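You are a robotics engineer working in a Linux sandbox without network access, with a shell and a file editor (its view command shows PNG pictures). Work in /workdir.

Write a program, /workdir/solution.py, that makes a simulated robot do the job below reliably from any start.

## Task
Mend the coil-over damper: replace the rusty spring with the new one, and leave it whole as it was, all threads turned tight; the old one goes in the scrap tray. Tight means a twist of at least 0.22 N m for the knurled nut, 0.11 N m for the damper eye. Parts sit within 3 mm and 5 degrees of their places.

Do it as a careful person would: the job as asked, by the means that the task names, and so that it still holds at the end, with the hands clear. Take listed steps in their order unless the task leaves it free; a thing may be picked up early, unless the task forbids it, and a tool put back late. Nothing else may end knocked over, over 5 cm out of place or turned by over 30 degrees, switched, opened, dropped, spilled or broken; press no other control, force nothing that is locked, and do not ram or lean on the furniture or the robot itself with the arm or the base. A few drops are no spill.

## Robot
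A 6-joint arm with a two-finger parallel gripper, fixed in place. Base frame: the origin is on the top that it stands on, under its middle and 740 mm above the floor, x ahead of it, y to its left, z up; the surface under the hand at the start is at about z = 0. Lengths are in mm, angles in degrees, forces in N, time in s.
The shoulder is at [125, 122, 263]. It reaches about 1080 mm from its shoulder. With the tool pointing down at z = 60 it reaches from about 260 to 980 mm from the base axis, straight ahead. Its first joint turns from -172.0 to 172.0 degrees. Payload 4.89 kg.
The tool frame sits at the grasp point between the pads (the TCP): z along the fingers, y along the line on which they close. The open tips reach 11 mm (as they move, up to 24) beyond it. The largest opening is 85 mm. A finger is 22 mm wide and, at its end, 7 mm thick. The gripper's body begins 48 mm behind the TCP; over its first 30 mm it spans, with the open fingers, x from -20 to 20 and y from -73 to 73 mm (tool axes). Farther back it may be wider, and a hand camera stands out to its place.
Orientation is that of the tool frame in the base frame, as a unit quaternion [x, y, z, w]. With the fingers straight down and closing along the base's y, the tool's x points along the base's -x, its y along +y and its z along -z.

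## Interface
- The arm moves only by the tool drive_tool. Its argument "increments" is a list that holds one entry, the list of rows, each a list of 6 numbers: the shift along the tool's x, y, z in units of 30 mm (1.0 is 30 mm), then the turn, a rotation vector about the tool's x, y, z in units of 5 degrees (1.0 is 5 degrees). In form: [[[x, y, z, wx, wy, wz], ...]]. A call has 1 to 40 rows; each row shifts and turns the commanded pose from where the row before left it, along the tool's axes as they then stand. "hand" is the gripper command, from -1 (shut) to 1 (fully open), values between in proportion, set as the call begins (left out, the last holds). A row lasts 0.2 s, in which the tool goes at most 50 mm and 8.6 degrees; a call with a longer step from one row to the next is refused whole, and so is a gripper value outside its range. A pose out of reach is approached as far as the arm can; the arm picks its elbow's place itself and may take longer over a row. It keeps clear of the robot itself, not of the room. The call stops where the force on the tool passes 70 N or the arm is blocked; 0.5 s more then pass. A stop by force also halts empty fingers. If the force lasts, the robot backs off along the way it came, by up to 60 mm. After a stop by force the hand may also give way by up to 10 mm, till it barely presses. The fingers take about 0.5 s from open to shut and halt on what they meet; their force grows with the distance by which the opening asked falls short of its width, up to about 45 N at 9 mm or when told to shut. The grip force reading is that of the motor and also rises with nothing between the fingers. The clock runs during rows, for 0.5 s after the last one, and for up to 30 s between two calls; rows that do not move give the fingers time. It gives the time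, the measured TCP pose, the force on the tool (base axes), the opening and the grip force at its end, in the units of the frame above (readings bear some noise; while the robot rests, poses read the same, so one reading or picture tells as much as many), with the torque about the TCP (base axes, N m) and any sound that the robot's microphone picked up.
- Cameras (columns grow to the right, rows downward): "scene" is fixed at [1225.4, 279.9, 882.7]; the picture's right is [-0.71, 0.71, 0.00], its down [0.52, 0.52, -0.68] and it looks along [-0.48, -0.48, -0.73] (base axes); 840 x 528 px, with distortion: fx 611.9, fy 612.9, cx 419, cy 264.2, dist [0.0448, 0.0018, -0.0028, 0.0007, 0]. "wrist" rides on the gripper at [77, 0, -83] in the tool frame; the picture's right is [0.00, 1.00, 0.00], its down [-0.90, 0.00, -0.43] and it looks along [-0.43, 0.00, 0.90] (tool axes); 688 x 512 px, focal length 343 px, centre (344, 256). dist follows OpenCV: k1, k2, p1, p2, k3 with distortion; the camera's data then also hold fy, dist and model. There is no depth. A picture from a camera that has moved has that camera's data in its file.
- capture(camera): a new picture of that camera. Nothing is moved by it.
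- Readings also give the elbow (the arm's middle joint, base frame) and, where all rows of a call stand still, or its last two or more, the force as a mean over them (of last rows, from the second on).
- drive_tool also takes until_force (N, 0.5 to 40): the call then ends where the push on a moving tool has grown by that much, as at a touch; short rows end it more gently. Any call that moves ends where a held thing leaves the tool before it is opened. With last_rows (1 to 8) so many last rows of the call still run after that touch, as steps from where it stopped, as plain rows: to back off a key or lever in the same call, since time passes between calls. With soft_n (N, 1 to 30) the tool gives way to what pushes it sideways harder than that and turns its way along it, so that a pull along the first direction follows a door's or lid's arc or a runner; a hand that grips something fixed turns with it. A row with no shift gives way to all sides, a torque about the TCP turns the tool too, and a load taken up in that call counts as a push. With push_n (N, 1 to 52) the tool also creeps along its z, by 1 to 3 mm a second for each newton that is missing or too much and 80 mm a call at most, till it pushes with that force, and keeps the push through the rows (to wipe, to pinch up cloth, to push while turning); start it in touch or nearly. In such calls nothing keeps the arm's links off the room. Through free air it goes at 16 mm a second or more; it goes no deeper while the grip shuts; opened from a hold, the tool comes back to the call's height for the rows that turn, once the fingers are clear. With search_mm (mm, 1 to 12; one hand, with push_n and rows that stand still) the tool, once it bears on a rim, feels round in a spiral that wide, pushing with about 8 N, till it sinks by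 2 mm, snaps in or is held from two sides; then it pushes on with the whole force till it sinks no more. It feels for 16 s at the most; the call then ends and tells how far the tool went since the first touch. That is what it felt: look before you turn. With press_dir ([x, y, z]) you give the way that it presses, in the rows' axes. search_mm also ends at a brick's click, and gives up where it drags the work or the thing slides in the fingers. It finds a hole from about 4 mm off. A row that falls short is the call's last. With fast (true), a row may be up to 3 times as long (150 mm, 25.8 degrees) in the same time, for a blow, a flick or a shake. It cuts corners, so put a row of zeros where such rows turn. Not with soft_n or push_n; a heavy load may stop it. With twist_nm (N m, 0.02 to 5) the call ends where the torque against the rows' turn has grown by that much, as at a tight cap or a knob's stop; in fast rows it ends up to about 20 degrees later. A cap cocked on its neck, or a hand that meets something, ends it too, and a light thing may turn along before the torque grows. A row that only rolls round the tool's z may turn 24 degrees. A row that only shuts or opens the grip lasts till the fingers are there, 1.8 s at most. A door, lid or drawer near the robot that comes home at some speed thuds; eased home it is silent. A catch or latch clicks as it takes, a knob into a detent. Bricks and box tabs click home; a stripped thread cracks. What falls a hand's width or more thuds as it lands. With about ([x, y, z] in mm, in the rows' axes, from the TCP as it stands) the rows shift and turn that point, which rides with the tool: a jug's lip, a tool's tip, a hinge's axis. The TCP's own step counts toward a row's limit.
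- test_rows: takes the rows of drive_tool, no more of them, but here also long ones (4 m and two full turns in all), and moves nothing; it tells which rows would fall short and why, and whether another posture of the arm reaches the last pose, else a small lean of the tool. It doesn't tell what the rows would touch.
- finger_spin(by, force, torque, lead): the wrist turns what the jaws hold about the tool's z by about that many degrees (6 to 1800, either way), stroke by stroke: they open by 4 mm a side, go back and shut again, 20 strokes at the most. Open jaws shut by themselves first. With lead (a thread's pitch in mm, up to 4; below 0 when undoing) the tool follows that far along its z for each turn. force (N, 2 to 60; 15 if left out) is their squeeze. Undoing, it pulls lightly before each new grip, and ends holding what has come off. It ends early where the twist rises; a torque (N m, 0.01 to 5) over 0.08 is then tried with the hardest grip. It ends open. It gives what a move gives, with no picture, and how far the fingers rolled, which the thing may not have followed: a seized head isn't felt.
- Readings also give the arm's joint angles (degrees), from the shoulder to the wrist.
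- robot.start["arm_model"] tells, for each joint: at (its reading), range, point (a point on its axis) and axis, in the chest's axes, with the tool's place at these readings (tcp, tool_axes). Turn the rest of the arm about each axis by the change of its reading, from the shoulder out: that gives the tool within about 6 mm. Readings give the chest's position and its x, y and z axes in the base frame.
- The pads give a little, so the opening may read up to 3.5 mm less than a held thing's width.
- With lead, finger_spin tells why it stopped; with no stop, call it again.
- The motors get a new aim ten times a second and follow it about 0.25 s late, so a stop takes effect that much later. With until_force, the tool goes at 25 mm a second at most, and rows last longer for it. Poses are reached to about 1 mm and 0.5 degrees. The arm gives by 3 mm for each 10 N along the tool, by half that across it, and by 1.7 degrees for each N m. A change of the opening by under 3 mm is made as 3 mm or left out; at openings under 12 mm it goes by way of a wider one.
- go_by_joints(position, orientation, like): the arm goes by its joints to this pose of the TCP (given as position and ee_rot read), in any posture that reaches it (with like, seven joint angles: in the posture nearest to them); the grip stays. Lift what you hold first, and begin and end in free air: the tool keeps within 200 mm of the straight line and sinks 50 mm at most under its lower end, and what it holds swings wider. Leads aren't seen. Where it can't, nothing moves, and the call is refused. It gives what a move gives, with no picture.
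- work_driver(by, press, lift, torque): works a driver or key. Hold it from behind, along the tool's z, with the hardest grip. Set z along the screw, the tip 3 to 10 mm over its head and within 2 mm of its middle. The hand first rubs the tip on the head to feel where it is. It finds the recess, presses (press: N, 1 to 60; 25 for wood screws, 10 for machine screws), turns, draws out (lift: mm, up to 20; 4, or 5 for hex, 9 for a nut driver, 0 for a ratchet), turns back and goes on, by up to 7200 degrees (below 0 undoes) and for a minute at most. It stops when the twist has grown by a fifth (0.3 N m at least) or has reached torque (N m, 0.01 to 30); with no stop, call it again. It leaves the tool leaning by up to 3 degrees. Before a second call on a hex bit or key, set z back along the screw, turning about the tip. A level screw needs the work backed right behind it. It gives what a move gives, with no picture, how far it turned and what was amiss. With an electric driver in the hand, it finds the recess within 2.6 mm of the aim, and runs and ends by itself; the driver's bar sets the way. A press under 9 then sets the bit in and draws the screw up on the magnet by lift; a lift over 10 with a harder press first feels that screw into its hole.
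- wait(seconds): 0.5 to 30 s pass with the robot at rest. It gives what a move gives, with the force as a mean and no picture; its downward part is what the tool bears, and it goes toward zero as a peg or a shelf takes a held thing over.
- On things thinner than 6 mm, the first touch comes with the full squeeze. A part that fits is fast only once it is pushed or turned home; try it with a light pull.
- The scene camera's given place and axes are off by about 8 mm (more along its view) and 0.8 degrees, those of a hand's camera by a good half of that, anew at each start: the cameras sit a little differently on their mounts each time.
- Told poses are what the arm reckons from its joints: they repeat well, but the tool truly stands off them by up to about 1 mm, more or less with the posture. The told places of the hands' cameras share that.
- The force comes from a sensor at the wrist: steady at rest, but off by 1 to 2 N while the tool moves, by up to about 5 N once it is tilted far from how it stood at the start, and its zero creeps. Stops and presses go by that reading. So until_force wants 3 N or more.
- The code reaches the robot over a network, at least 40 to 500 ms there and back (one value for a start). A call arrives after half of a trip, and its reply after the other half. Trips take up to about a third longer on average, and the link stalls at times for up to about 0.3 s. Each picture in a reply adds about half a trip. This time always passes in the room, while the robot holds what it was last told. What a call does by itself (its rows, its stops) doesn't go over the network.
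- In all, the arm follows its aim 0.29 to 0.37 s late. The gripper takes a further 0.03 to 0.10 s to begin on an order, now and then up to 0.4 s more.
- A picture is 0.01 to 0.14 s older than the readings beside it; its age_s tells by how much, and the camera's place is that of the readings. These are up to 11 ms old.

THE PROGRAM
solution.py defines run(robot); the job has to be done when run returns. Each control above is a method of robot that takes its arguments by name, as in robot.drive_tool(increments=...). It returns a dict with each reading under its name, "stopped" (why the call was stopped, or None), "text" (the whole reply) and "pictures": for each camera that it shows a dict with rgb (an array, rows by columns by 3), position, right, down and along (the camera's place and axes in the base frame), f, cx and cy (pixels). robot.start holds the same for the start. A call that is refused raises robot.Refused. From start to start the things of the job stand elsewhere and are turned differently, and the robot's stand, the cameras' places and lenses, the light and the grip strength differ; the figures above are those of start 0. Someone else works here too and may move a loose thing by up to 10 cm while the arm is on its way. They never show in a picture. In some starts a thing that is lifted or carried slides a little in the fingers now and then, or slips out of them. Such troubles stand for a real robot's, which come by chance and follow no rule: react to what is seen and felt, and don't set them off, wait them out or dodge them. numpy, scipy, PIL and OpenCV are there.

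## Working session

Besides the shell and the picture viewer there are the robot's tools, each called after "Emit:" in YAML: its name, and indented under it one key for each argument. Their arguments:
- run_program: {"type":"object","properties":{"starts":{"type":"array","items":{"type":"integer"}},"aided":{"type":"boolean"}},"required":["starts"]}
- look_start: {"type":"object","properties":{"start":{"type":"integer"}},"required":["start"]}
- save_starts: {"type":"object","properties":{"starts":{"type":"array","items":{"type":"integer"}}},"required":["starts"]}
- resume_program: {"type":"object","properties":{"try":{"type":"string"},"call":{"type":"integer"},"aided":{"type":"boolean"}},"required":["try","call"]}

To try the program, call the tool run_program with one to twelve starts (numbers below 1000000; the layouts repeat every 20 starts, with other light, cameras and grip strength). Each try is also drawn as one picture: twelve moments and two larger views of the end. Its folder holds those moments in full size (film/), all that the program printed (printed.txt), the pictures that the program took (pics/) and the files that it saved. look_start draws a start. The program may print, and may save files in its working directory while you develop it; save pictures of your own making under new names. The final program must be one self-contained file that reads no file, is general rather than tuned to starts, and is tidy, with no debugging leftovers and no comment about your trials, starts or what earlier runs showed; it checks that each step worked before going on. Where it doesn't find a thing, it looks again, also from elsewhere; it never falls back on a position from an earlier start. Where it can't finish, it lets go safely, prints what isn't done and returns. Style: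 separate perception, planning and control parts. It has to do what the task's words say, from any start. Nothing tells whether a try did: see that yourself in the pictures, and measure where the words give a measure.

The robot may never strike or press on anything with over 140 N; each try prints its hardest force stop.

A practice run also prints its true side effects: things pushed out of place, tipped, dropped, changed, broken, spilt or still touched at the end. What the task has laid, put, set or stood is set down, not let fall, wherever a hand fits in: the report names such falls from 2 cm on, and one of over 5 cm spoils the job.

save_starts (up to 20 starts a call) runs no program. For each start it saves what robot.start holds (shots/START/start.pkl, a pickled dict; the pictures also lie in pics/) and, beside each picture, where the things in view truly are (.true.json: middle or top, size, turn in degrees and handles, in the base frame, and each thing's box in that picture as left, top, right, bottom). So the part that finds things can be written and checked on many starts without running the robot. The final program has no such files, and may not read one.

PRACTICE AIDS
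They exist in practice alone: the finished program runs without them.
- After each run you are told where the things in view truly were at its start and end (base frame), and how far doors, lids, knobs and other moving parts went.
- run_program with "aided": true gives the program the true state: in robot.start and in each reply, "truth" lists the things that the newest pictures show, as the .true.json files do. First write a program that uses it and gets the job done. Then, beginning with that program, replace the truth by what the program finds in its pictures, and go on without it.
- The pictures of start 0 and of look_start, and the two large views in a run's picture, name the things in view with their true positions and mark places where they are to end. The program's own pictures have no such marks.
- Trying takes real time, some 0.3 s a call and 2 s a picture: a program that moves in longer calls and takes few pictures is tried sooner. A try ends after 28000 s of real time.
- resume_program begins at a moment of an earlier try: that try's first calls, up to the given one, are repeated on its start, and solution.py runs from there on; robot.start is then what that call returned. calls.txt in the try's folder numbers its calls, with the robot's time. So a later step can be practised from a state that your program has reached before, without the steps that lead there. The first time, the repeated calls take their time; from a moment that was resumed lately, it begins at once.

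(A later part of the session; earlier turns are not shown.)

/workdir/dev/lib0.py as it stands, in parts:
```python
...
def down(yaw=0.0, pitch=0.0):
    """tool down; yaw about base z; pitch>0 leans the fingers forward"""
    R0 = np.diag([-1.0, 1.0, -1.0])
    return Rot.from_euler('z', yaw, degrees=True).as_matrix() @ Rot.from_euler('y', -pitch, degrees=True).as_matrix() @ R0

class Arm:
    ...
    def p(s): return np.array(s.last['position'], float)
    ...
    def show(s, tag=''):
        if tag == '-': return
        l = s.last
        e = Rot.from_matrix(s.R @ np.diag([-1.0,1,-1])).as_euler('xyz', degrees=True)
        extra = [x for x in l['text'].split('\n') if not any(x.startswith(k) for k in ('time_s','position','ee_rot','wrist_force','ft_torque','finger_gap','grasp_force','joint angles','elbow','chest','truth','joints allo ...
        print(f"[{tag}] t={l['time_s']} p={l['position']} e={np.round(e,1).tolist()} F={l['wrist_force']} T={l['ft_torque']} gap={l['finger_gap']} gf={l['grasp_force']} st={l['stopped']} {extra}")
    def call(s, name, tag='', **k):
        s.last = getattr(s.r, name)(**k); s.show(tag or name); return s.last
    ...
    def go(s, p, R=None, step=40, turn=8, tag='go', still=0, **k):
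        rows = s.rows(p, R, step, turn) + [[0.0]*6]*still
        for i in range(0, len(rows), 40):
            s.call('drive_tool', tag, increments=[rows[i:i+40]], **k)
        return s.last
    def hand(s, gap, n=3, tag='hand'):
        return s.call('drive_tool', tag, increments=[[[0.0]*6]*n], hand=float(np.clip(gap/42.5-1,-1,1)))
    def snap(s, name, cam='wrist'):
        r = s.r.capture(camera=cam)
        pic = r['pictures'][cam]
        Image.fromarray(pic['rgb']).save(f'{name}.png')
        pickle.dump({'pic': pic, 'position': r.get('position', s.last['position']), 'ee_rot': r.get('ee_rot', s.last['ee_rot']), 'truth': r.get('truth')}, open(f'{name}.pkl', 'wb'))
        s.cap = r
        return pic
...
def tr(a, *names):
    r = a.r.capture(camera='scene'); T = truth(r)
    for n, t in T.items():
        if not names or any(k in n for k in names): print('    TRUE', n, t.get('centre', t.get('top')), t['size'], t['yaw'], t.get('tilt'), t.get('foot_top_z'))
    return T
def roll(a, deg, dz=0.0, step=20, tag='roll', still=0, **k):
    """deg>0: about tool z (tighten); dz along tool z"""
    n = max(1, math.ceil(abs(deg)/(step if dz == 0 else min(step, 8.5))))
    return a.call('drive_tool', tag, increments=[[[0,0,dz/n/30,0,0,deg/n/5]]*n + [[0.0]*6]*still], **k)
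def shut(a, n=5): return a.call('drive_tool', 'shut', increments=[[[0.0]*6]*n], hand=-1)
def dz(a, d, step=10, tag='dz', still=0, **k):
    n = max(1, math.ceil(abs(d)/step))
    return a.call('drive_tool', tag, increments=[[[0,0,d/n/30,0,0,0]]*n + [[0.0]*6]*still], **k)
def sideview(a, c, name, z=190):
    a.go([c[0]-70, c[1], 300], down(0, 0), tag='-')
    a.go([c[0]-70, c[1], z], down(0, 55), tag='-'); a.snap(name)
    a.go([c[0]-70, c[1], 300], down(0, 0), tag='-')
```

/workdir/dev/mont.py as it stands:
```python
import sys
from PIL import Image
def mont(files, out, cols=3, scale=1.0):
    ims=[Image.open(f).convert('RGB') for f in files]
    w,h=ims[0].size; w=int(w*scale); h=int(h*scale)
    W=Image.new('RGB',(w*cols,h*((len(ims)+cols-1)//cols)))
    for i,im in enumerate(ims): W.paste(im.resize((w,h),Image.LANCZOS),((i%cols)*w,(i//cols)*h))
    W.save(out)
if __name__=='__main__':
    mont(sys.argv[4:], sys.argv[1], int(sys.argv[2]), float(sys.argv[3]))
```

```bash
cd /workdir; tail -3 runs/005_start0/calls.txt; cat >> dev/lib0.py <<'EOF'
def setdown(a, xy, z, high=240, gap=60):
    a.go([xy[0], xy[1], max(high, a.p[2])], tag='-')
    a.go([xy[0], xy[1], z+8], still=2, tag='-')
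    dz(a, 16, step=1, until_force=3, tag='touch')
    a.hand(gap, tag='-')
    dz(a, -100, step=30, tag='-')
def tilted(a, xy, z, name):
    a.go([xy[0]-80, xy[1], 200], down(0, 20), tag='-')
    a.go([xy[0]-80, xy[1], z], down(0, 30), tag='-'); a.snap(name)
    a.go([xy[0]-80, xy[1], 300], down(0, 0), tag='-')
EOF
cat > dev/e5.py <<'EOF'
def run(robot):
    a = Arm(robot)
    if 'position' not in a.last: a.call('wait', seconds=0.5)
    c = np.array([810,-155.])
    dz(a, -30, step=3)
    a.go([c[0], c[1], 240], down(90), tag='-')
    a.go([c[0], c[1], 240], down(0), still=3)
    a.snap('d1')
    setdown(a, (700, 20), 25); tr(a, 'nut')
    a.go([700, 20, 300], tag='-')
    sideview(a, c, 'd2')
    a.go([c[0], c[1], 260], down(0), tag='-'); a.hand(75); a.snap('d3')
    a.go([c[0], c[1], 172.5], still=3)
    shut(a)
    dz(a, -50, step=3, still=3); tr(a, 'retainer', 'rusty')
    a.snap('d4')
    setdown(a, (790, 20), 26, gap=75); tr(a, 'retainer')
    a.go([790, 20, 300], tag='-')
    sideview(a, c, 'd5')
    a.go([c[0], c[1], 260], down(0), tag='-'); a.snap('d6')
    a.go([c[0], c[1], 150], still=3)
    shut(a)
    dz(a, -20, step=3, still=3); tr(a, 'rusty')
    dz(a, -120, step=10, still=3); tr(a, 'rusty')
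    a.snap('d7')
    a.go([1000, -155, 290], still=3)
    a.go([1000, -155, 110], still=3)
    dz(a, 30, step=1, until_force=3, tag='touch'); tr(a, 'rusty')
    a.hand(75)
    dz(a, -180, step=30); tr(a, 'rusty')
    a.go([740, -155, 300])
    sideview(a, c, 'd8')
    sideview(a, c, 'd9', z=140)
    a.go([c[0], c[1], 260], down(0), tag='-'); a.snap('d10')
    tilted(a, (790, 20), 60, 'd11')
EOF
cat dev/lib0.py dev/e5.py > solution.py
```

```text
98 355.2 s finger_spin
99 355.2 s capture
100 355.4 s capture
```

Emit:
resume_program:
  try: "005_start0"
  call: 98
  aided: true

```text
start 0: the program ran to its end; ended at 459 s after 65 calls; force stops 0; side effects: damper rusty was dropped, not set down; picture: runs/006_start0/film.png
truly, at the start (base frame, mm): new spring middle [620.0, -234.0, 45.0], turned -122.0 degrees; spring retainer middle [810.0, -155.0, 154.0], turned 180.0 degrees; knurled nut middle [810.0, -155.0, 167.0], turned -180.0 degrees; damper eye middle [810.0, -155.0, 194.0], turned 180.0 degrees; rusty spring middle [810.0, -155.0, 107.0], turned 180.0 degrees; scrap tray top [1030.0, -155.0, 4.0], turned 180.0 degrees
truly, at the end (base frame, mm): new spring middle [620.0, -234.0, 45.0], turned -122.0 degrees; spring retainer middle [790.0, 19.0, 8.0], turned 180.0 degrees; knurled nut middle [699.0, 20.0, 5.0], turned 170.0 degrees; damper eye middle [700.0, -50.0, 21.0], turned -177.0 degrees; rusty spring middle [930.0, -203.0, 24.0], turned 124.0 degrees; scrap tray top [1066.0, -155.0, 4.0], turned -180.0 degrees; bearing spacer middle [1010.0, 70.0, 8.0], turned -170.0 degrees
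 now lies on the row's line, as far along as the tool got ["stopped in row 10: the force on the tool changed by as much as was asked; the commanded pose now lies on the row's line, as far along as the tool got"]
    TRUE spring retainer [790.0, 19.0, 8.0] [54.0, 54.0, 16.0] 180.0 0 [0.0, 16.0]
[go] t=417.9 p=[810.2, -155.0, 150.1] e=[0.2, 0.1, 0.2] F=[-1.0, 0.7, 0.5] T=[-0.08, -0.13, 0.0] gap=74.9 gf=0.1 st=None ['mean force: [-0.66, 0.41, 0.27]']
[shut] t=419.8 p=[810.1, -154.7, 150.6] e=[0.2, 0.1, 0.2] F=[-0.8, 1.1, 0.4] T=[-0.12, -0.08, 0.01] gap=49.9 gf=44.5 st=None ['mean force: [-1.03, 1.17, 0.78]']
[dz] t=422.5 p=[810.2, -155.0, 170.2] e=[0.2, 0.1, 0.2] F=[-0.1, 0.0, -2.8] T=[0.01, 0.01, -0.01] gap=49.9 gf=44.8 st=None ['mean force: [-0.34, 0.13, -2.81]']
    TRUE rusty spring [810.0, -155.0, 127.0] [53.0, 53.0, 91.0] 180.0 0 [81.0, 172.0]
[dz] t=426.3 p=[810.8, -155.7, 290.5] e=[0.2, 0.1, 0.2] F=[-0.4, 0.6, -3.7] T=[-0.08, -0.04, -0.02] gap=49.9 gf=44.5 st=None ['mean force: [-0.56, 0.52, -3.56]']
    TRUE rusty spring [810.0, -155.0, 247.0] [53.0, 53.0, 91.0] 180.0 0 [201.0, 293.0]
[go] t=428.2 p=[928.1, -154.9, 289.1] e=[0.2, -0.0, 0.2] F=[-1.4, 0.5, -2.1] T=[-0.06, -0.19, 0.0] gap=49.9 gf=44.6 st=None ['out of reach, approached as far as the arm can: row 4 (row 4: joint 3 at its end (1 is at the shoulder); short by 34.0 mm and 0.0 degrees)']
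[go] t=429.3 p=[944.2, -155.1, 244.4] e=[0.2, -0.5, 0.2] F=[-0.7, -0.1, -2.3] T=[0.02, -0.09, 0.0] gap=49.9 gf=44.2 st=None ['out of reach, approached as far as the arm can: row 2 (row 2: joint 3 at its end (1 is at the shoulder); short by 29.0 mm and 0.0 degrees)']
[touch] t=436.0 p=[944.3, -155.1, 213.9] e=[0.2, -0.2, 0.2] F=[-0.2, 0.9, -1.8] T=[-0.12, -0.02, 0.01] gap=49.9 gf=44.4 st=None []
    TRUE rusty spring [944.0, -155.0, 170.0] [53.0, 53.0, 91.0] 180.0 0 [125.0, 216.0]
[hand] t=437.6 p=[944.3, -155.1, 213.9] e=[0.2, -0.2, 0.2] F=[-0.1, 0.8, 0.1] T=[-0.1, 0.0, 0.0] gap=75.1 gf=0.0 st=None ['mean force: [-0.09, 0.89, -0.27]']
[dz] t=438.7 p=[942.7, -154.7, 253.4] e=[-0.2, -0.6, 0.2] F=[-0.8, 0.4, -0.7] T=[-0.05, -0.1, -0.01] gap=75.1 gf=0.0 st=None ['out of reach, approached as far as the arm can: row 2 (row 2: joint 3 at its end (1 is at the shoulder); short by 20.0 mm and 0.0 degrees)']
    TRUE rusty spring [930.0, -203.0, 24.0] [53.0, 53.0, 91.0] 124.0 90 [-13.0, 62.0]
[go] t=441.0 p=[738.9, -154.2, 300.8] e=[-0.1, -0.7, 0.2] F=[-0.3, -0.2, 0.2] T=[0.04, -0.03, -0.01] gap=75.1 gf=0.1 st=None []
```

```bash
cd /workdir; head -c 2500 runs/006*/printed.txt | cut -c1-220; python3 dev/mont.py pics/m.png 3 0.8 runs/006_start0/d{1,3,4,6,7,10}.png;python3 dev/rect.py pics/m2.png 810 -155 50 190 5 runs/006_start0/d{2,5,8,9}.pkl
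```

```text
[dz] t=357.9 p=[812.0, -154.1, 231.4] e=[1.5, -0.6, 134.1] F=[-0.7, 0.3, -1.0] T=[-0.02, -0.08, -0.02] gap=33.6 gf=45.1 st=None []
[go] t=363.5 p=[810.1, -154.9, 239.6] e=[0.1, 0.1, 0.1] F=[-0.6, 0.1, -0.5] T=[-0.01, -0.09, 0.0] gap=33.6 gf=44.7 st=None ['mean force: [-0.62, 0.07, -0.5]']
[touch] t=370.5 p=[699.3, 19.9, 25.4] e=[0.1, 0.1, 0.1] F=[-0.1, 0.0, 0.5] T=[0.02, -0.01, -0.01] gap=33.6 gf=44.3 st=stopped in row 10: the force on the tool changed by as much as was asked; the commanded pose now lies 
    TRUE knurled nut [699.0, 20.0, 5.0] [34.0, 34.0, 10.0] 170.0 0 [0.0, 10.0]
[hand] t=386.0 p=[809.6, -155.5, 259.9] e=[0.2, 0.1, 0.0] F=[-0.9, -0.5, 0.5] T=[0.08, -0.12, 0.0] gap=75.1 gf=0.1 st=None ['mean force: [-0.84, -0.7, 0.4]']
[go] t=388.2 p=[809.8, -155.4, 172.8] e=[0.2, 0.1, 0.0] F=[0.0, 0.4, -0.2] T=[-0.04, 0.02, 0.01] gap=75.1 gf=0.1 st=None ['mean force: [0.05, 0.21, -0.25]']
[shut] t=390.1 p=[809.7, -155.5, 173.1] e=[0.2, 0.1, 0.0] F=[0.0, 0.7, 0.4] T=[-0.04, -0.02, 0.0] gap=54.0 gf=44.7 st=None ['mean force: [-0.02, 0.39, 0.6]']
[dz] t=394.8 p=[810.2, -155.7, 222.1] e=[0.1, 0.1, 0.0] F=[-0.5, 0.3, -1.5] T=[-0.03, -0.07, -0.01] gap=54.0 gf=44.7 st=None ['mean force: [-0.5, 0.39, -1.37]']
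    TRUE spring retainer [810.0, -156.0, 203.0] [54.0, 54.0, 16.0] 180.0 0 [195.0, 211.0]
    TRUE rusty spring [810.0, -155.0, 107.0] [53.0, 53.0, 91.0] 180.0 0 [61.0, 153.0]
[touch] t=402.6 p=[790.0, 19.1, 26.8] e=[0.2, 0.1, 0.0] F=[-0.8, 1.0, 0.0] T=[-0.14, -0.13, 0.0] gap=54.0 gf=44.2 st=stopped in row 10: the force on the tool changed by as much as was asked; the commanded pose now lies o
    TRUE spring retainer [790.0, 19.0, 8.0] [54.0, 54.0, 16.0] 180.0 0 [0.0, 16.0]
[go] t=417.9 p=[810.2, -155.0, 150.1] e=[0.2, 0.1, 0.2] F=[-1.0, 0.7, 0.5] T=[-0.08, -0.13, 0.0] gap=74.9 gf=0.1 st=None ['mean force: [-0.66, 0.41, 0.27]']
[shut] t=419.8 p=[810.1, -154.7, 150.6] e=[0.2, 0.1, 0.2] F=[-0.8, 1.1, 0.4] T=[-0.12, -0.08, 0.01] gap=49.9 gf=44.5 st=None ['mean force: [-1.03, 1.17, 0.78]']
[dz] t=422.5 p=[810.2, -155.0, 170.2] e=[0.2, 0.1, 0.2] F=[-0.1, 0.0, -2.8] T
```

View /workdir/pics/m.png

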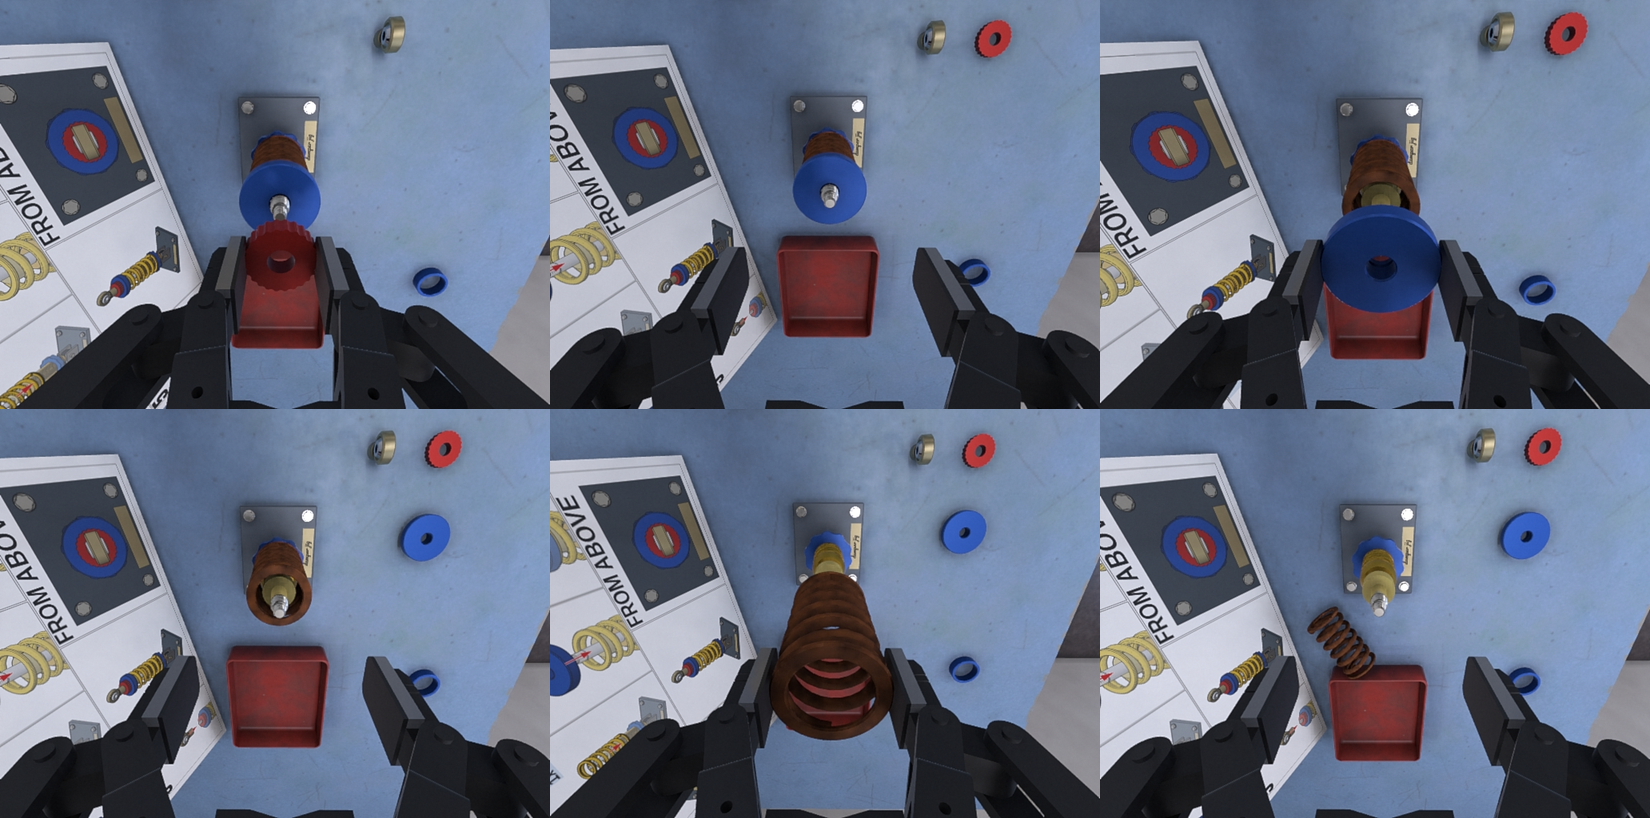

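View /workdir/pics/m2.png

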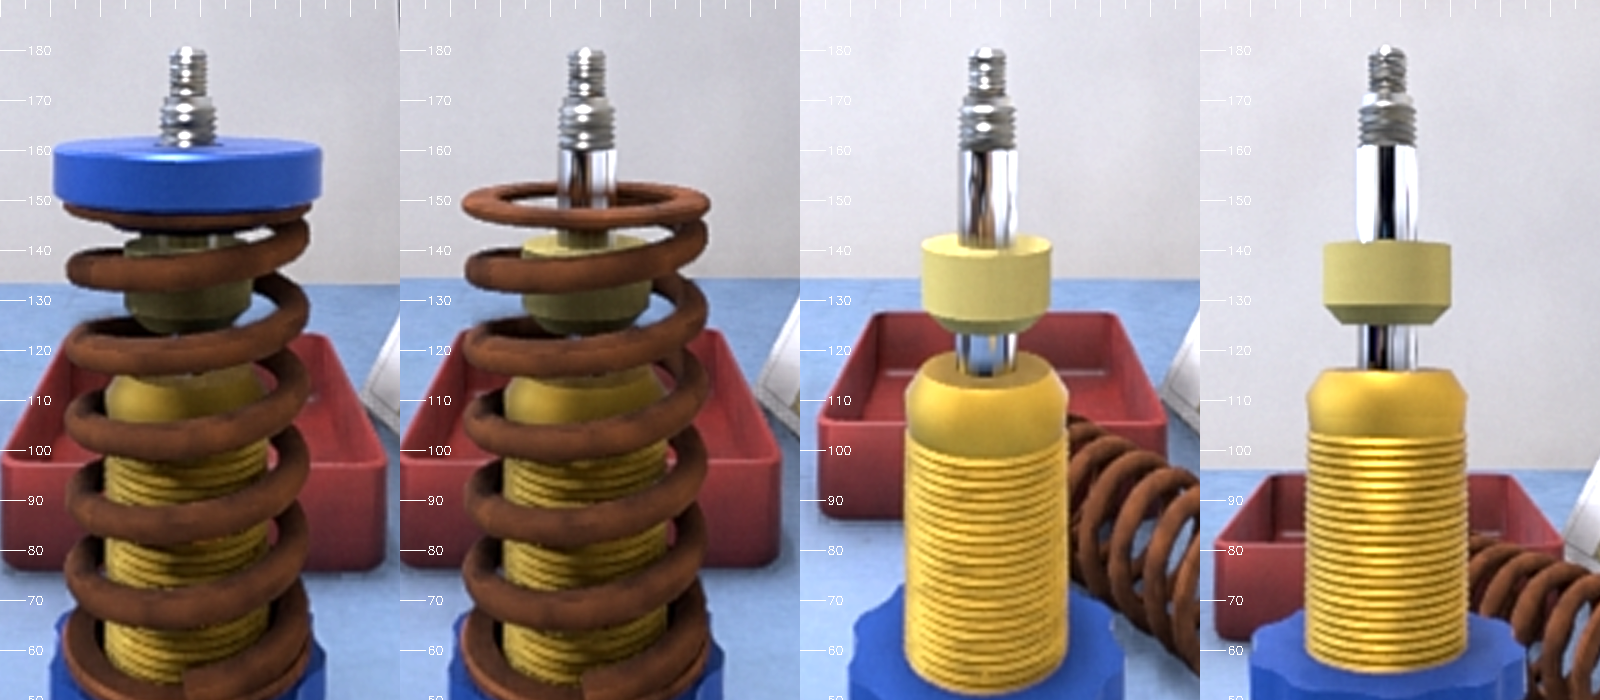

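```bash
cd /workdir; tail -4 runs/006_start0/calls.txt; sed -i "s/st={l\['stopped'\]} {extra}/st={str(l['stopped'])[:60]} {[x[:170] for x in extra if not x.startswith('stopped')]}/" dev/lib0.py
cat >> dev/lib0.py <<'EOF'
def exact(a, p, R=None, tag='exact'):
    R = a.R if R is None else R
    a.go(p, R, still=1, tag='-')
    for i in range(2):
        if np.linalg.norm(a.p - p) > 0.35: a.go(p, R, still=1, tag='-')
    a.show(tag)
def pick(a, xy, z, gap, high=240):
    a.go([*a.p[:2], max(high, a.p[2])], tag='-')
    a.go([xy[0], xy[1], a.p[2]], down(0), hand=gap/42.5-1, tag='-')
    exact(a, np.array([xy[0], xy[1], z]), down(0)); shut(a)
    a.go([xy[0], xy[1], high], down(0), tag='-')
EOF
cat > dev/e6.py <<'EOF'
def run(robot):
    a = Arm(robot)
    if 'position' not in a.last: a.call('wait', seconds=0.5)
    c = np.array([810,-155.])
    pick(a, (620,-234), 88, 80, high=300); tr(a, 'new')
    exact(a, np.array([*c, 290]), down(0)); a.snap('f0')
    dz(a, 150, step=5, until_force=5, tag='touch'); tr(a, 'new')
    a.hand(75); tr(a, 'new')
    pick(a, (790,19), 26.8, 80); 
    exact(a, np.array([*c, 215]), down(0)); a.snap('f1')
    dz(a, 50, step=2, until_force=5, tag='touch'); tr(a, 'new', 'retainer')
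    a.hand(75); tr(a, 'new', 'retainer')
    pick(a, (699.3,20), 25, 60); 
    a.go([*c, 230], down(120), tag='-')
    exact(a, np.array([*c, 215]), down(120)); a.snap('f2')
    dz(a, 30, step=1, until_force=4, tag='touch'); tr(a, 'nut')
    for k in range(9):
        roll(a, 300, push_n=4, twist_nm=0.3, still=2, step=20); tr(a, 'nut')
        if a.last['stopped']: break
        a.hand(48, tag='-'); roll(a, -300, tag='-'); shut(a)
    a.call('wait', seconds=0.5)
    for i in range(4):
        roll(a, 2, still=2); tr(a, 'nut')
    a.hand(55); tr(a, 'nut')
EOF
cat dev/lib0.py dev/e6.py > solution.py
```

```text
160 455.2 s drive_tool
161 456.7 s drive_tool
162 456.8 s capture
163 459.1 s drive_tool
```

Emit:
resume_program:
  try: "006_start0"
  call: 163
  aided: true

```text
start 0: the program ran to its end; ended at 624 s after 92 calls; force stops 0; side effects: damper rusty was dropped, not set down; picture: runs/007_start0/film.png
truly, at the start (base frame, mm): new spring middle [620.0, -234.0, 45.0], turned -122.0 degrees; spring retainer middle [810.0, -155.0, 154.0], turned 180.0 degrees; knurled nut middle [810.0, -155.0, 167.0], turned -180.0 degrees; damper eye middle [810.0, -155.0, 194.0], turned 180.0 degrees; rusty spring middle [810.0, -155.0, 107.0], turned 180.0 degrees; scrap tray top [1030.0, -155.0, 4.0], turned 180.0 degrees
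truly, at the end (base frame, mm): new spring middle [810.0, -155.0, 107.0], turned -131.0 degrees; spring retainer middle [810.0, -155.0, 154.0], turned 169.0 degrees; knurled nut middle [810.0, -155.0, 167.0], turned -87.0 degrees; damper eye middle [700.0, -50.0, 21.0], turned -177.0 degrees; rusty spring middle [930.0, -203.0, 24.0], turned 124.0 degrees; scrap tray top [1066.0, -155.0, 4.0], turned -180.0 degrees; leaflet middle [929.0, -379.0, 133.0], turned -168.0 degrees; scrap tray middle [1066.0, -155.0, 20.0], turned -180.0 degrees; bearing spacer middle [1010.0, 70.0, 8.0], turned -170.0 degrees
2.7]']
[roll] t=594.1 p=[810.8, -154.8, 185.4] e=[-0.1, -0.1, -179.8] F=[2.0, 2.2, 3.0] T=[-0.08, -0.06, 0.05] gap=32.9 gf=45.0 st=None ['mean force: [1.63, 2.08, 3.45]']
    TRUE knurled nut [810.0, -155.0, 168.0] [34.0, 34.0, 10.0] -75.0 0 [163.0, 173.0]
[shut] t=601.7 p=[810.3, -155.3, 185.4] e=[0.1, -0.1, 120.3] F=[2.4, -1.1, 1.4] T=[-0.06, 0.04, -0.02] gap=32.9 gf=44.7 st=None ['mean force: [1.77, -0.49, 1.65]']
[roll] t=605.8 p=[810.5, -154.8, 185.4] e=[0.0, 0.0, 179.8] F=[2.1, 2.1, 2.4] T=[0.07, -0.09, 0.02] gap=32.9 gf=44.7 st=None ['mean force: [1.5, 1.7, 3.52]']
    TRUE knurled nut [810.0, -155.0, 167.0] [34.0, 34.0, 10.0] -15.0 0 [162.0, 172.0]
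[shut] t=613.9 p=[810.5, -155.3, 185.3] e=[0.3, -0.2, 120.4] F=[-2.8, 0.1, 3.8] T=[-0.08, -0.18, -0.03] gap=32.9 gf=44.7 st=None ['mean force: [-2.23, 0.26, 3.56]']
[roll] t=615.5 p=[809.8, -154.9, 185.5] e=[-0.1, 0.0, 49.1] F=[-0.3, 0.3, 3.3] T=[0.01, 0.07, 0.02] gap=33.1 gf=44.3 st=stopped in row 6: the torque grew by the amount asked; the c []
    TRUE knurled nut [810.0, -155.0, 167.0] [34.0, 34.0, 10.0] -84.0 0 [162.0, 172.0]
[wait] t=616.8 p=[809.8, -155.0, 185.6] e=[0.0, 0.1, 51.7] F=[0.3, -0.3, -0.7] T=[-0.19, -0.3, -0.3] gap=32.9 gf=45.0 st=None ['mean force: [0.37, -0.37, 0.84]']
[roll] t=618.1 p=[809.8, -154.9, 185.6] e=[0.0, 0.0, 50.9] F=[0.5, 0.2, 0.8] T=[0.01, 0.08, 0.42] gap=32.9 gf=45.0 st=None ['mean force: [0.56, -0.3, 0.64]']
    TRUE knurled nut [810.0, -155.0, 167.0] [34.0, 34.0, 10.0] -84.0 0 [162.0, 171.0]
[roll] t=619.5 p=[809.9, -154.9, 185.6] e=[0.0, 0.0, 49.2] F=[-1.4, 0.6, 0.1] T=[-0.21, -0.37, 0.45] gap=32.9 gf=44.8 st=None ['mean force: [-0.74, 0.21, 0.19]']
    TRUE knurled nut [810.0, -155.0, 167.0] [34.0, 34.0, 10.0] -84.0 0 [162.0, 171.0]
[roll] t=620.8 p=[809.9, -154.9, 185.6] e=[0.0, 0.0, 47.4] F=[-0.6, -0.3, -0.1] T=[0.12, -0.07, 0.55] gap=33.1 gf=44.5 st=None ['mean force: [-1.33, 0.06, 0.15]']
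    TRUE knurled nut [810.0, -155.0, 167.0] [34.0, 34.0, 10.0] -85.0 0 [162.0, 171.0]
[roll] t=622.2 p=[809.9, -154.8, 185.6] e=[0.0, 0.0, 45.4] F=[-1.1, 0.0, 1.0] T=[0.27, 0.07, 0.49] gap=33.1 gf=45.0 st=None ['mean force: [-1.02, -0.59, -0.1]']
    TRUE knurled nut [810.0, -155.0, 167.0] [34.0, 34.0, 10.0] -87.0 0 [162.0, 171.0]
[hand] t=623.8 p=[809.9, -154.8, 185.5] e=[0.0, 0.0, 44.3] F=[-0.9, -0.4, -0.9] T=[0.09, -0.12, 0.01] gap=55.2 gf=0.1 st=None ['mean force: [-0.78, -0.37, -0.74]']
    TRUE knurled nut [810.0, -155.0, 167.0] [34.0, 34.0, 10.0] -87.0 0 [162.0, 172.0]
```

```bash
cd /workdir; cat runs/007*/printed.txt | cut -c1-330 | head -c 5500
```

```text
[exact] t=468.2 p=[619.6, -234.0, 88.3] e=[-0.1, 0.0, 0.2] F=[0.2, 0.0, 0.0] T=[0.02, 0.03, 0.0] gap=80.4 gf=0.0 st=None []
[shut] t=470.3 p=[619.6, -234.0, 88.6] e=[0.0, -0.1, -0.1] F=[-1.0, 1.1, 2.1] T=[-0.12, -0.04, -0.01] gap=49.9 gf=44.4 st=None ['mean force: [-1.08, 0.78, 1.53]']
    TRUE new spring [620.0, -234.0, 255.0] [53.0, 53.0, 91.0] -122.0 0 [210.0, 301.0]
[exact] t=475.4 p=[809.9, -155.3, 290.1] e=[0.1, -0.3, -0.2] F=[-0.6, 0.0, -2.6] T=[0.02, -0.07, -0.01] gap=49.9 gf=44.8 st=None []
[touch] t=482.3 p=[810.8, -155.0, 150.5] e=[0.1, -0.3, -0.2] F=[-0.4, 1.4, -1.4] T=[-0.17, -0.05, 0.0] gap=49.9 gf=43.8 st=stopped in row 30: the force on the tool changed by as much  []
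    TRUE new spring [811.0, -155.0, 107.0] [53.0, 53.0, 91.0] -122.0 0 [61.0, 153.0]
[hand] t=483.9 p=[810.2, -154.5, 150.4] e=[0.1, -0.3, -0.2] F=[-0.2, 0.6, 1.0] T=[-0.06, -0.01, 0.0] gap=75.1 gf=0.1 st=None ['mean force: [-0.32, 0.71, 0.68]']
    TRUE new spring [811.0, -155.0, 107.0] [53.0, 53.0, 91.0] -122.0 0 [61.0, 153.0]
[exact] t=491.4 p=[790.4, 19.4, 26.5] e=[0.0, 0.0, 0.3] F=[-0.7, 0.3, 0.2] T=[-0.01, -0.08, -0.02] gap=80.4 gf=0.0 st=None []
[shut] t=493.3 p=[790.5, 19.4, 26.8] e=[0.1, -0.1, 0.3] F=[-1.5, 0.1, 0.6] T=[0.0, -0.18, -0.01] gap=54.0 gf=44.8 st=None ['mean force: [-1.35, -0.01, 0.49]']
[exact] t=499.3 p=[810.1, -154.6, 214.8] e=[0.3, 0.1, -0.2] F=[-0.2, 0.2, -0.4] T=[-0.01, -0.02, 0.0] gap=54.0 gf=45.1 st=None []
[touch] t=505.0 p=[810.6, -154.7, 172.6] e=[0.2, 0.1, -0.1] F=[-0.4, 0.1, 1.0] T=[-0.06, -0.03, 0.01] gap=54.0 gf=44.5 st=stopped in row 24: the force on the tool changed by as much  []
    TRUE new spring [811.0, -155.0, 107.0] [53.0, 53.0, 91.0] -122.0 0 [61.0, 153.0]
    TRUE spring retainer [810.0, -155.0, 154.0] [54.0, 54.0, 16.0] 180.0 0 [146.0, 162.0]
[hand] t=506.6 p=[810.6, -154.7, 172.6] e=[0.2, 0.1, -0.1] F=[-0.5, 0.2, 0.5] T=[-0.01, -0.05, 0.02] gap=74.9 gf=0.1 st=None ['mean force: [-0.39, 0.28, 0.58]']
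    TRUE new spring [811.0, -155.0, 107.0] [53.0, 53.0, 91.0] -122.0 0 [61.0, 153.0]
    TRUE spring retainer [810.0, -155.0, 154.0] [54.0, 54.0, 16.0] 180.0 0 [146.0, 162.0]
[exact] t=514.0 p=[699.7, 19.7, 24.9] e=[0.1, 0.0, -0.2] F=[-0.4, 0.2, 1.0] T=[0.0, -0.06, -0.01] gap=60.0 gf=0.0 st=None []
[shut] t=516.1 p=[699.7, 19.9, 25.0] e=[0.1, -0.0, 0.2] F=[0.1, 0.3, 0.6] T=[-0.02, 0.03, -0.01] gap=33.1 gf=44.6 st=None ['mean force: [-0.03, 0.13, 0.46]']
[exact] t=525.2 p=[810.0, -154.7, 215.2] e=[0.1, -0.5, 120.4] F=[-0.6, 0.2, -0.2] T=[-0.02, -0.07, 0.0] gap=33.1 gf=44.5 st=None []
[touch] t=530.3 p=[810.6, -155.3, 196.3] e=[0.2, -0.3, 120.4] F=[0.2, 0.2, 1.0] T=[-0.01, -0.07, 0.0] gap=32.9 gf=45.1 st=stopped in row 21: the force on the tool changed by as much  []
    TRUE knurled nut [810.0, -155.0, 176.0] [34.0, 34.0, 10.0] -73.0 0 [171.0, 181.0]
[roll] t=534.5 p=[810.7, -154.9, 195.0] e=[0.1, -0.1, 180.0] F=[1.5, 1.2, 3.2] T=[0.24, -0.19, 0.04] gap=32.9 gf=45.0 st=None ['mean force: [1.34, 1.49, 3.63]']
    TRUE knurled nut [810.0, -155.0, 174.0] [34.0, 34.0, 10.0] -14.0 0 [170.0, 179.0]
[shut] t=541.7 p=[810.2, -154.9, 193.7] e=[0.1, -0.1, 120.2] F=[-0.4, 0.0, 0.2] T=[0.03, -0.05, 0.01] gap=32.9 gf=44.9 st=None ['mean force: [-0.08, 0.31, 0.25]']
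[roll] t=545.8 p=[810.4, -154.6, 192.4] e=[0.0, -0.1, 180.0] F=[0.6, 2.6, 5.2] T=[-0.05, -0.12, 0.02] gap=32.9 gf=44.8 st=None ['mean force: [0.85, 2.45, 4.69]']
    TRUE knurled nut [810.0, -155.0, 173.0] [34.0, 34.0, 10.0] 46.0 0 [168.0, 178.0]
[shut] t=553.4 p=[810.2, -155.0, 191.0] e=[0.3, -0.1, 120.2] F=[-0.3, 0.1, -0.4] T=[-0.01, -0.03, -0.01] gap=32.9 gf=44.7 st=None ['mean force: [0.12, 0.3, -0.27]']
[roll] t=557.5 p=[810.2, -154.8, 189.6] e=[0.1, -0.0, -179.9] F=[1.8, 2.0, 4.6] T=[0.03, 0.04, 0.03] gap=32.9 gf=44.6 st=None ['mean force: [1.4, 2.21, 4.56]']
    TRUE knurled nut [810.0, -155.0, 172.0] [34.0, 34.0, 10.0] 105.0 0 [167.0, 177.0]
[shut] t=565.1 p=[810.5, -155.1, 187.9] e=[0.4, 0.1, 120.1] F=[1.1, 0.4, 0.9] T=[0.09, -0.12, 0.0] gap=32.9 gf=44.5 st=None ['mean force: [0.85, 0.24, 0.86]']
[roll] t=569.2 p=[810.4, -154.9, 186.7] e=[-0.1, -0.1, 179.8] F=[2.3, 2.4, 2.9] T=[-0.04, -0.05, 0.04] gap=32.9 gf=44.7 st=None ['mean force: [1.44, 2.6, 3.78]']
    TRUE knurled nut [810.0, -155.0, 171.0] [34.0, 34.0, 10.0] 165.0 0 [166.0, 176.0]
[shut] t=576.8 p=[810.5, -155.2, 185.4] e=[0.3, -0.1, 120.3] F=[-0.4, -0.5, 0.2] T=[0.08, -0.05, 0.01] gap=32.9 gf=45.0 st=None ['mean force: [0.22, -0.28, 0.48]']
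[roll] t=582.1 p=[810.5, -154.9, 185.2] e=[-0.1, -0.0, 179.8] F=[1.2, 2.6, 3.3] T=[-0.17, -0.23, 0.07] gap=32.9 gf=44.3 st=None ['mean force: [1.26, 2.59, 3.89]']
    TRUE knurled nut [810.0, -155.0, 169.0] [34.0, 34.0, 10.0] -135.0 0 [165.0, 174.0]
[shut] t=590.0 p=[810.6, -155.2, 185.4] e=[0.1, -0.2, 120.4] F=[-1.1, -0.4, 2.8] T=[0.09, -0.15, 0.03] gap=32.9 gf=44.7 st=None ['mean force: [-0.93, -0.18, 2.7]']
[roll] t=594.1 p=[810.8, -154.8, 185.4] e=[-0.1, -0.1, -179.8] F=[2.0, 2.2, 3.0] T=[-0.08, -0.06, 0.05] gap=32.9 gf=45.0 st=None ['mean force: [1.63, 2.08, 3.45]']
    TRUE knurled nut [810.0, -155.0, 168.0] [34.0, 34.0, 10.0] -75.0 0 [163.0, 173.0]
[shut] t=601.7 p=[810.3, -155.3, 185.4] e=[0.1, -0.1, 120.3] F=[2.4, -1.1, 1.4] T=[-0.06, 0.04, -0.02] gap=32.9 gf=44.7 st=None ['mean force: [1.77, -0.49, 1.65]']
[roll] t=605.8 p=[810.5, -154.8, 185.4] e=[0.0, 0.0, 179.8] F=[2.1, 2.1, 2.4] T=[0.07, -0.09, 0.02] gap=32.9 gf=44.7 st=None ['mean force: [1.5, 1.7, 3.52]']
    TRUE knurled nut [810.0, -155.0, 167.0] [34.0, 34
```

```bash
cd /workdir; cat > dev/aided1.py <<'EOF'
import math, pickle
import numpy as np
from scipy.spatial.transform import Rotation as Rot
DOWN = np.diag([-1.0, 1.0, -1.0])
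STILL = [0.0]*6
def attitude(yaw, lean=(0, 0)):
    tip = Rot.from_rotvec([lean[1], -lean[0], 0], degrees=True)
    return (tip * Rot.from_euler('z', yaw, degrees=True)).as_matrix() @ DOWN
def tip_reach(gap):
    s = 0.63 - (85 - gap) / 114
    return 11.3 + 57 * (math.sqrt(1 - s*s) - 0.777)
class Arm:
    def __init__(s, robot):
        s.robot = robot; s.state = robot.start
        s.aim = s.position; s.aim_R = s.rotation; s.n = 1; s.k = 0
    position = property(lambda s: np.array(s.state['position'], float))
    rotation = property(lambda s: Rot.from_quat(s.state['ee_rot']).as_matrix())
    force = property(lambda s: np.array(s.state.get('mean force', s.state['wrist_force']), float))
    twist = property(lambda s: s.state['ft_torque'][2])
    gap = property(lambda s: s.state['finger_gap'])
    def angles(s, R):
        z = R[:, 2]; h = math.hypot(z[0], z[1])
        lean = z[:2] / max(h, 1e-9) * math.degrees(math.atan2(h, -z[2]))
        M = attitude(0, lean).T @ R
        yaw = -math.degrees(math.atan2(M[1, 0], M[0, 0]))
        j = s.state['joint angles']; ref = j[0] - j[6]
        return ref + (yaw - ref + 180) % 360 - 180, lean
    yaw = property(lambda s: s.angles(s.aim_R)[0])
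    def log(s, tag):
        l = s.state; y, lean = s.angles(s.rotation)
        ex = [x[:150] for x in l['text'].split('\n') if not x.startswith(('time_s','position','ee_rot','wrist_force','ft_torque','finger_gap','grasp_force','joint','elbow','chest','truth','mean force'))]
        print(f"[{tag}] t={l['time_s']} p={l['position']} d={np.round(s.position-s.aim,1).tolist()} yaw={y:.1f} lean={np.round(lean,1).tolist()} F={np.round(s.force,1).tolist()} T={l['ft_torque']} gap={l['finger_gap']} gf={l['grasp_force']} {ex}")
    def drive(s, rows, free=False, **k):
        for i in range(0, len(rows), 40):
            part = [[float(v) for v in r] for r in rows[i:i+40]]
            s.state = s.robot.drive_tool(increments=[part], **k)
            if s.state['stopped'] or 'out of reach' in s.state['text']:
                s.aim, s.aim_R = s.position, s.rotation; s.n = 1
                if 'asked' not in str(s.state['stopped']): s.log('!!STOP')
                return False
            for r in part:
                s.aim = s.aim + s.aim_R @ np.array(r[:3]) * 30
                s.aim_R = s.aim_R @ Rot.from_rotvec(np.array(r[3:]) * 5, degrees=True).as_matrix()
        if free:
            s.n += 1; g = max(0.15, 1 / s.n)
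            s.aim = s.aim + g * (s.position - s.aim)
            s.aim_R = s.aim_R @ Rot.from_rotvec(g * Rot.from_matrix(s.aim_R.T @ s.rotation).as_rotvec()).as_matrix()
        return True
    def rows(s, p, yaw=None, lean=(0, 0), step=35):
        y0, l0 = s.angles(s.aim_R); yaw = y0 if yaw is None else yaw
        p = np.array(p, float); lean = np.array(lean, float)
        n = max(1, math.ceil(np.linalg.norm(p - s.aim) / step), math.ceil(math.hypot(yaw - y0, np.linalg.norm(lean - l0)) / 8))
        R = s.aim_R; out = []
        for i in range(1, n + 1):
            Rn = attitude(y0 + (yaw - y0) * i / n, l0 + (lean - l0) * i / n)
            out.append([*(R.T @ (p - s.aim) / n / 30), *(Rot.from_matrix(R.T @ Rn).as_rotvec(degrees=True) / 5)])
            R = Rn
        return out
    def move(s, p, yaw=None, lean=(0, 0), step=35, still=0, free=True, **k):
        return s.drive(s.rows(p, yaw, lean, step) + [STILL]*still, free=free, **k)
    def exact(s, p, yaw=None, lean=(0, 0), step=35):
        p = np.array(p, float); s.move(p, yaw, lean, step, still=1)
        for i in range(3):
            e = p - s.position
            if np.hypot(*e[:2]) < 0.3 and abs(e[2]) < 0.5: break
            s.move(s.aim + e, yaw, lean, still=1, free=False)
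    def shift(s, d, step=10, still=0, **k):
        d = np.array(d, float); n = max(1, math.ceil(np.linalg.norm(d) / step))
        return s.drive([[*(s.aim_R.T @ d / n / 30), 0, 0, 0]] * n + [STILL]*still, **k)
    def roll_rows(s, deg, step=23):
        n = max(1, math.ceil(abs(deg) / step))
        return [[0, 0, 0, 0, 0, -deg / n / 5]] * n
    def roll(s, deg, step=23, still=0, **k):
        return s.drive(s.roll_rows(deg, step) + [STILL]*still, **k)
    def open(s, gap): s.drive([STILL]*3, hand=min(1, gap / 42.5 - 1))
    def shut(s): s.drive([STILL]*4, hand=-1)
    def snap(s, name, cam='wrist'):
        r = s.robot.capture(camera=cam); pic = r['pictures'][cam]; s.k += 1
        pickle.dump({'pic': pic, 'state': {k: v for k, v in s.state.items() if k not in ('pictures', 'truth')}, 'truth': r.get('truth')}, open(f'{s.k:03d}_{name}.pkl', 'wb'))
        return {x['name']: x for x in r.get('truth', [])}
NAMES = dict(eye='damper eye', nut='knurled nut', ret='spring retainer', old='rusty spring', new='new spring', tray='scrap tray')
def tr(a, name, tag='', fresh=False):
    T = a.snap('scene', 'scene') if fresh else {x['name']: x for x in a.state.get('truth', [])}
    t = T.get(NAMES[name])
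    if t is None: print('   TRUE', tag, name, 'unseen'); return None
    c = np.array(t.get('centre', t.get('top')))
    print('   TRUE', tag, name, c.tolist(), 'yaw', t['yaw'], 'tilt', t.get('tilt'), 'rel', np.round(c - a.position, 1).tolist(), 'gap', a.gap, 'gf', a.state['grasp_force'], 't', a.state['time_s'])
    return t
def unscrew(a, c, z, lo, stroke, pitch, gap):
    a.move([*c, 260], lo, hand=gap/42.5-1)
    a.exact([*c, z], lo)
    for k in range(14):
        a.shut(); z0 = a.position[2]; f0 = a.force[2]
        lead = pitch * stroke / 360
        a.drive(a.roll_rows(stroke) + [[0, 0, -(lead + 2.5)/30, 0, 0, 0]] + [STILL]*3)
        a.log(f'undo{k}')
        if a.position[2] - z0 > lead + 1.5 and a.force[2] - f0 > -3.5: return True
        a.shift([0, 0, -2.5]); a.open(gap); a.roll(-stroke)
def screw(a, c, hi, stroke, pitch, gap, torque, name):
    a.shift([0, 0, -35], step=1, until_force=3, still=0); a.log('touch'); tr(a, name)
    z = a.position[2]
    for k in range(14):
        lead = pitch * stroke / 360
        a.shift([0, 0, -lead - 0.8])
        ok = a.roll(-stroke, step=20, still=2, twist_nm=torque * 0.45); a.log(f'do{k}')
        if not ok: break
        z = a.position[2]
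        a.open(gap); a.roll(stroke); a.exact([*c, z], hi); a.shut()
    for k in range(20):
        a.roll(-2.5, still=2); a.log('creep')
        if a.twist > torque: break
    tr(a, name); a.open(gap); tr(a, name)
def carry(a, name, pts, yaw=None, lean=(0, 0)):
    for p in pts:
        a.move(p, yaw, lean, step=25, still=2); tr(a, name, 'carry')
def run(robot):
    a = Arm(robot)
    T = {x['name']: x for x in robot.start['truth']}
    c = np.array(T['damper eye']['centre'][:2]); ey = T['damper eye']['yaw'] - 180
    az = math.degrees(math.atan2(c[1], c[0])); mid = az - 11
    u = np.array([math.cos(math.radians(ey)), math.sin(math.radians(ey))]); v = np.array([-u[1], u[0]])
    a.move([*(c - 150*u), 430], az); a.snap('survey')
    a.move([*(c - 30*u + 100*v), 430], az); a.snap('survey'); a.snap('scene', 'scene')
    a.move([*c, 340], az, still=1); a.snap('cal')
    for yaw, z, off in ((mid+135, 330, 30), (mid+135, 255, 0), (mid+45, 255, 25), (mid-45, 255, -25), (mid-135, 330, -30), (mid-135, 255, 0)):
        w = np.array([-math.sin(math.radians(yaw)), math.cos(math.radians(yaw))])
        a.move([*(c + off*w), z], yaw, still=1); a.snap('cal')
    ns = np.array(T['new spring']['centre'][:2])
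    cand = [c + i*u + j*v for i, j in ((-120, 110), (-40, 170), (-130, 200), (-210, 130), (-220, 40), (50, 140), (-210, 220))]
    spots = [p for p in cand if np.linalg.norm(p - ns) > 110][:3]
    lo = ey + 180 * math.ceil((mid - 165 - ey) / 180)
    grips = {}
    for name, spot in zip(('eye', 'nut', 'ret'), spots):
        if name == 'eye': unscrew(a, c, 215, lo, 180, 1.25, 42); gap = 42
        elif name == 'nut': unscrew(a, c, 186.5, mid-150, 300, 1.5, 48); gap = 55
        else:
            a.move([*c, 260], az, hand=0.8); a.exact([*c, 172.5], az); a.shut(); a.log('grip'); gap = 75
        tr(a, name, 'free'); h = a.position[2] - dict(eye=180.5, nut=173.5, ret=146)[name]
        a.shift([0, 0, 200 + h - a.position[2]], step=5, still=2); a.log('lift'); tr(a, name, 'lifted'); a.snap('held_' + name)
        carry(a, name, [[*spot, a.aim[2]], [*spot, h + 8]], az)
        a.snap('held_' + name)
        a.shift([0, 0, -20], step=1, until_force=3); a.log('set'); tr(a, name); grips[name] = a.position[2]
        a.open(gap); a.move([*spot, 130], still=1); a.snap('over_' + name); tr(a, name, 'parked'); a.move([*spot, 260])
    tray = np.array(tr(a, 'tray', fresh=True)['top'][:2]); d = tray / np.linalg.norm(tray); ty = math.degrees(math.atan2(d[1], d[0]))
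    a.move([*c, 260], ty, hand=0.8); a.snap('bare_spring'); a.move([*c, 230], ty, 30*d); a.exact([*c, 140], ty, 30*d); a.shut(); a.log('grip'); tr(a, 'old')
    carry(a, 'old', [[*c, 275]], ty, 30*d); a.snap('held_old')
    carry(a, 'old', [[*(c + 90*u), 270], [*tray, 150]], ty, 30*d); a.snap('held_old'); tr(a, 'tray')
    a.move([*tray, 92], ty, 30*d, step=20, still=1); a.shift([0, 0, -20], step=1, until_force=3); a.log('set'); tr(a, 'old')
    a.open(80); a.move([*(tray - 50*d), 180], ty, 30*d); a.snap('over_old'); tr(a, 'old', 'left'); a.move([*(tray - 170*d), 300], ty); a.snap('bare')
    grips['new'] = 86
    for name, gap, top in (('new', 80, 300), ('ret', 80, 240), ('nut', 60, 240), ('eye', 45, 260)):
        t = tr(a, name, fresh=True); p = np.array(t['centre'][:2]); yaw = az
        if name == 'new':
            e = p - c; b = math.degrees(math.atan2(e[1], e[0])) + 180
            if np.linalg.norm(e) < 140: yaw = mid + np.clip((b - mid + 180) % 360 - 180, -160, 160)
        a.move([*a.aim[:2], top]); a.move([*p, top], yaw, hand=gap/42.5-1)
        for k in range(3):
            a.move([*p, 150 if name == 'new' else 100], yaw, still=1); a.snap('over_' + name); t = tr(a, name, 'hover')
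            if t is None: t = tr(a, name, fresh=True)
            q = np.array(t['centre'][:2]); moved = np.linalg.norm(q - p) > 2; p = q
            if name == 'eye': yaw = az + (t['yaw'] - az + 90) % 180 - 90
            if not moved: break
            print('MOVED', name)
        a.exact([*p, grips[name]], yaw); tr(a, name, 'down'); a.shut(); a.log('grip'); tr(a, name, 'gripped'); a.snap('grip_' + name)
        h = grips[name]
        carry(a, name, [[*p, h + 30]]); a.snap('held_' + name)
        yaw = dict(new=yaw, ret=az, nut=mid+150, eye=lo+180)[name]
        carry(a, name, [[*p, h + 200]]); carry(a, name, [[*c, h + 200]], yaw)
        a.exact([*c, h + 192], yaw); a.snap('onrod_' + name); tr(a, name, 'over rod')
        if name in ('new', 'ret'):
            a.shift([0, 0, -140 if name == 'new' else -55], step=4, until_force=5); a.log('seat'); tr(a, name); a.open(75); tr(a, name)
        elif name == 'nut': screw(a, c, yaw, 300, 1.5, 48, 0.42, name)
        else: screw(a, c, yaw, 180, 1.25, 42, 0.21, name)
        a.move([*c, 260], still=1); a.snap('fitted_' + name)
    a.move([*c, 340], az, hand=1); a.snap('end'); a.snap('scene', 'scene')
EOF
cp dev/aided1.py solution.py
```

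```text
(no output)
```

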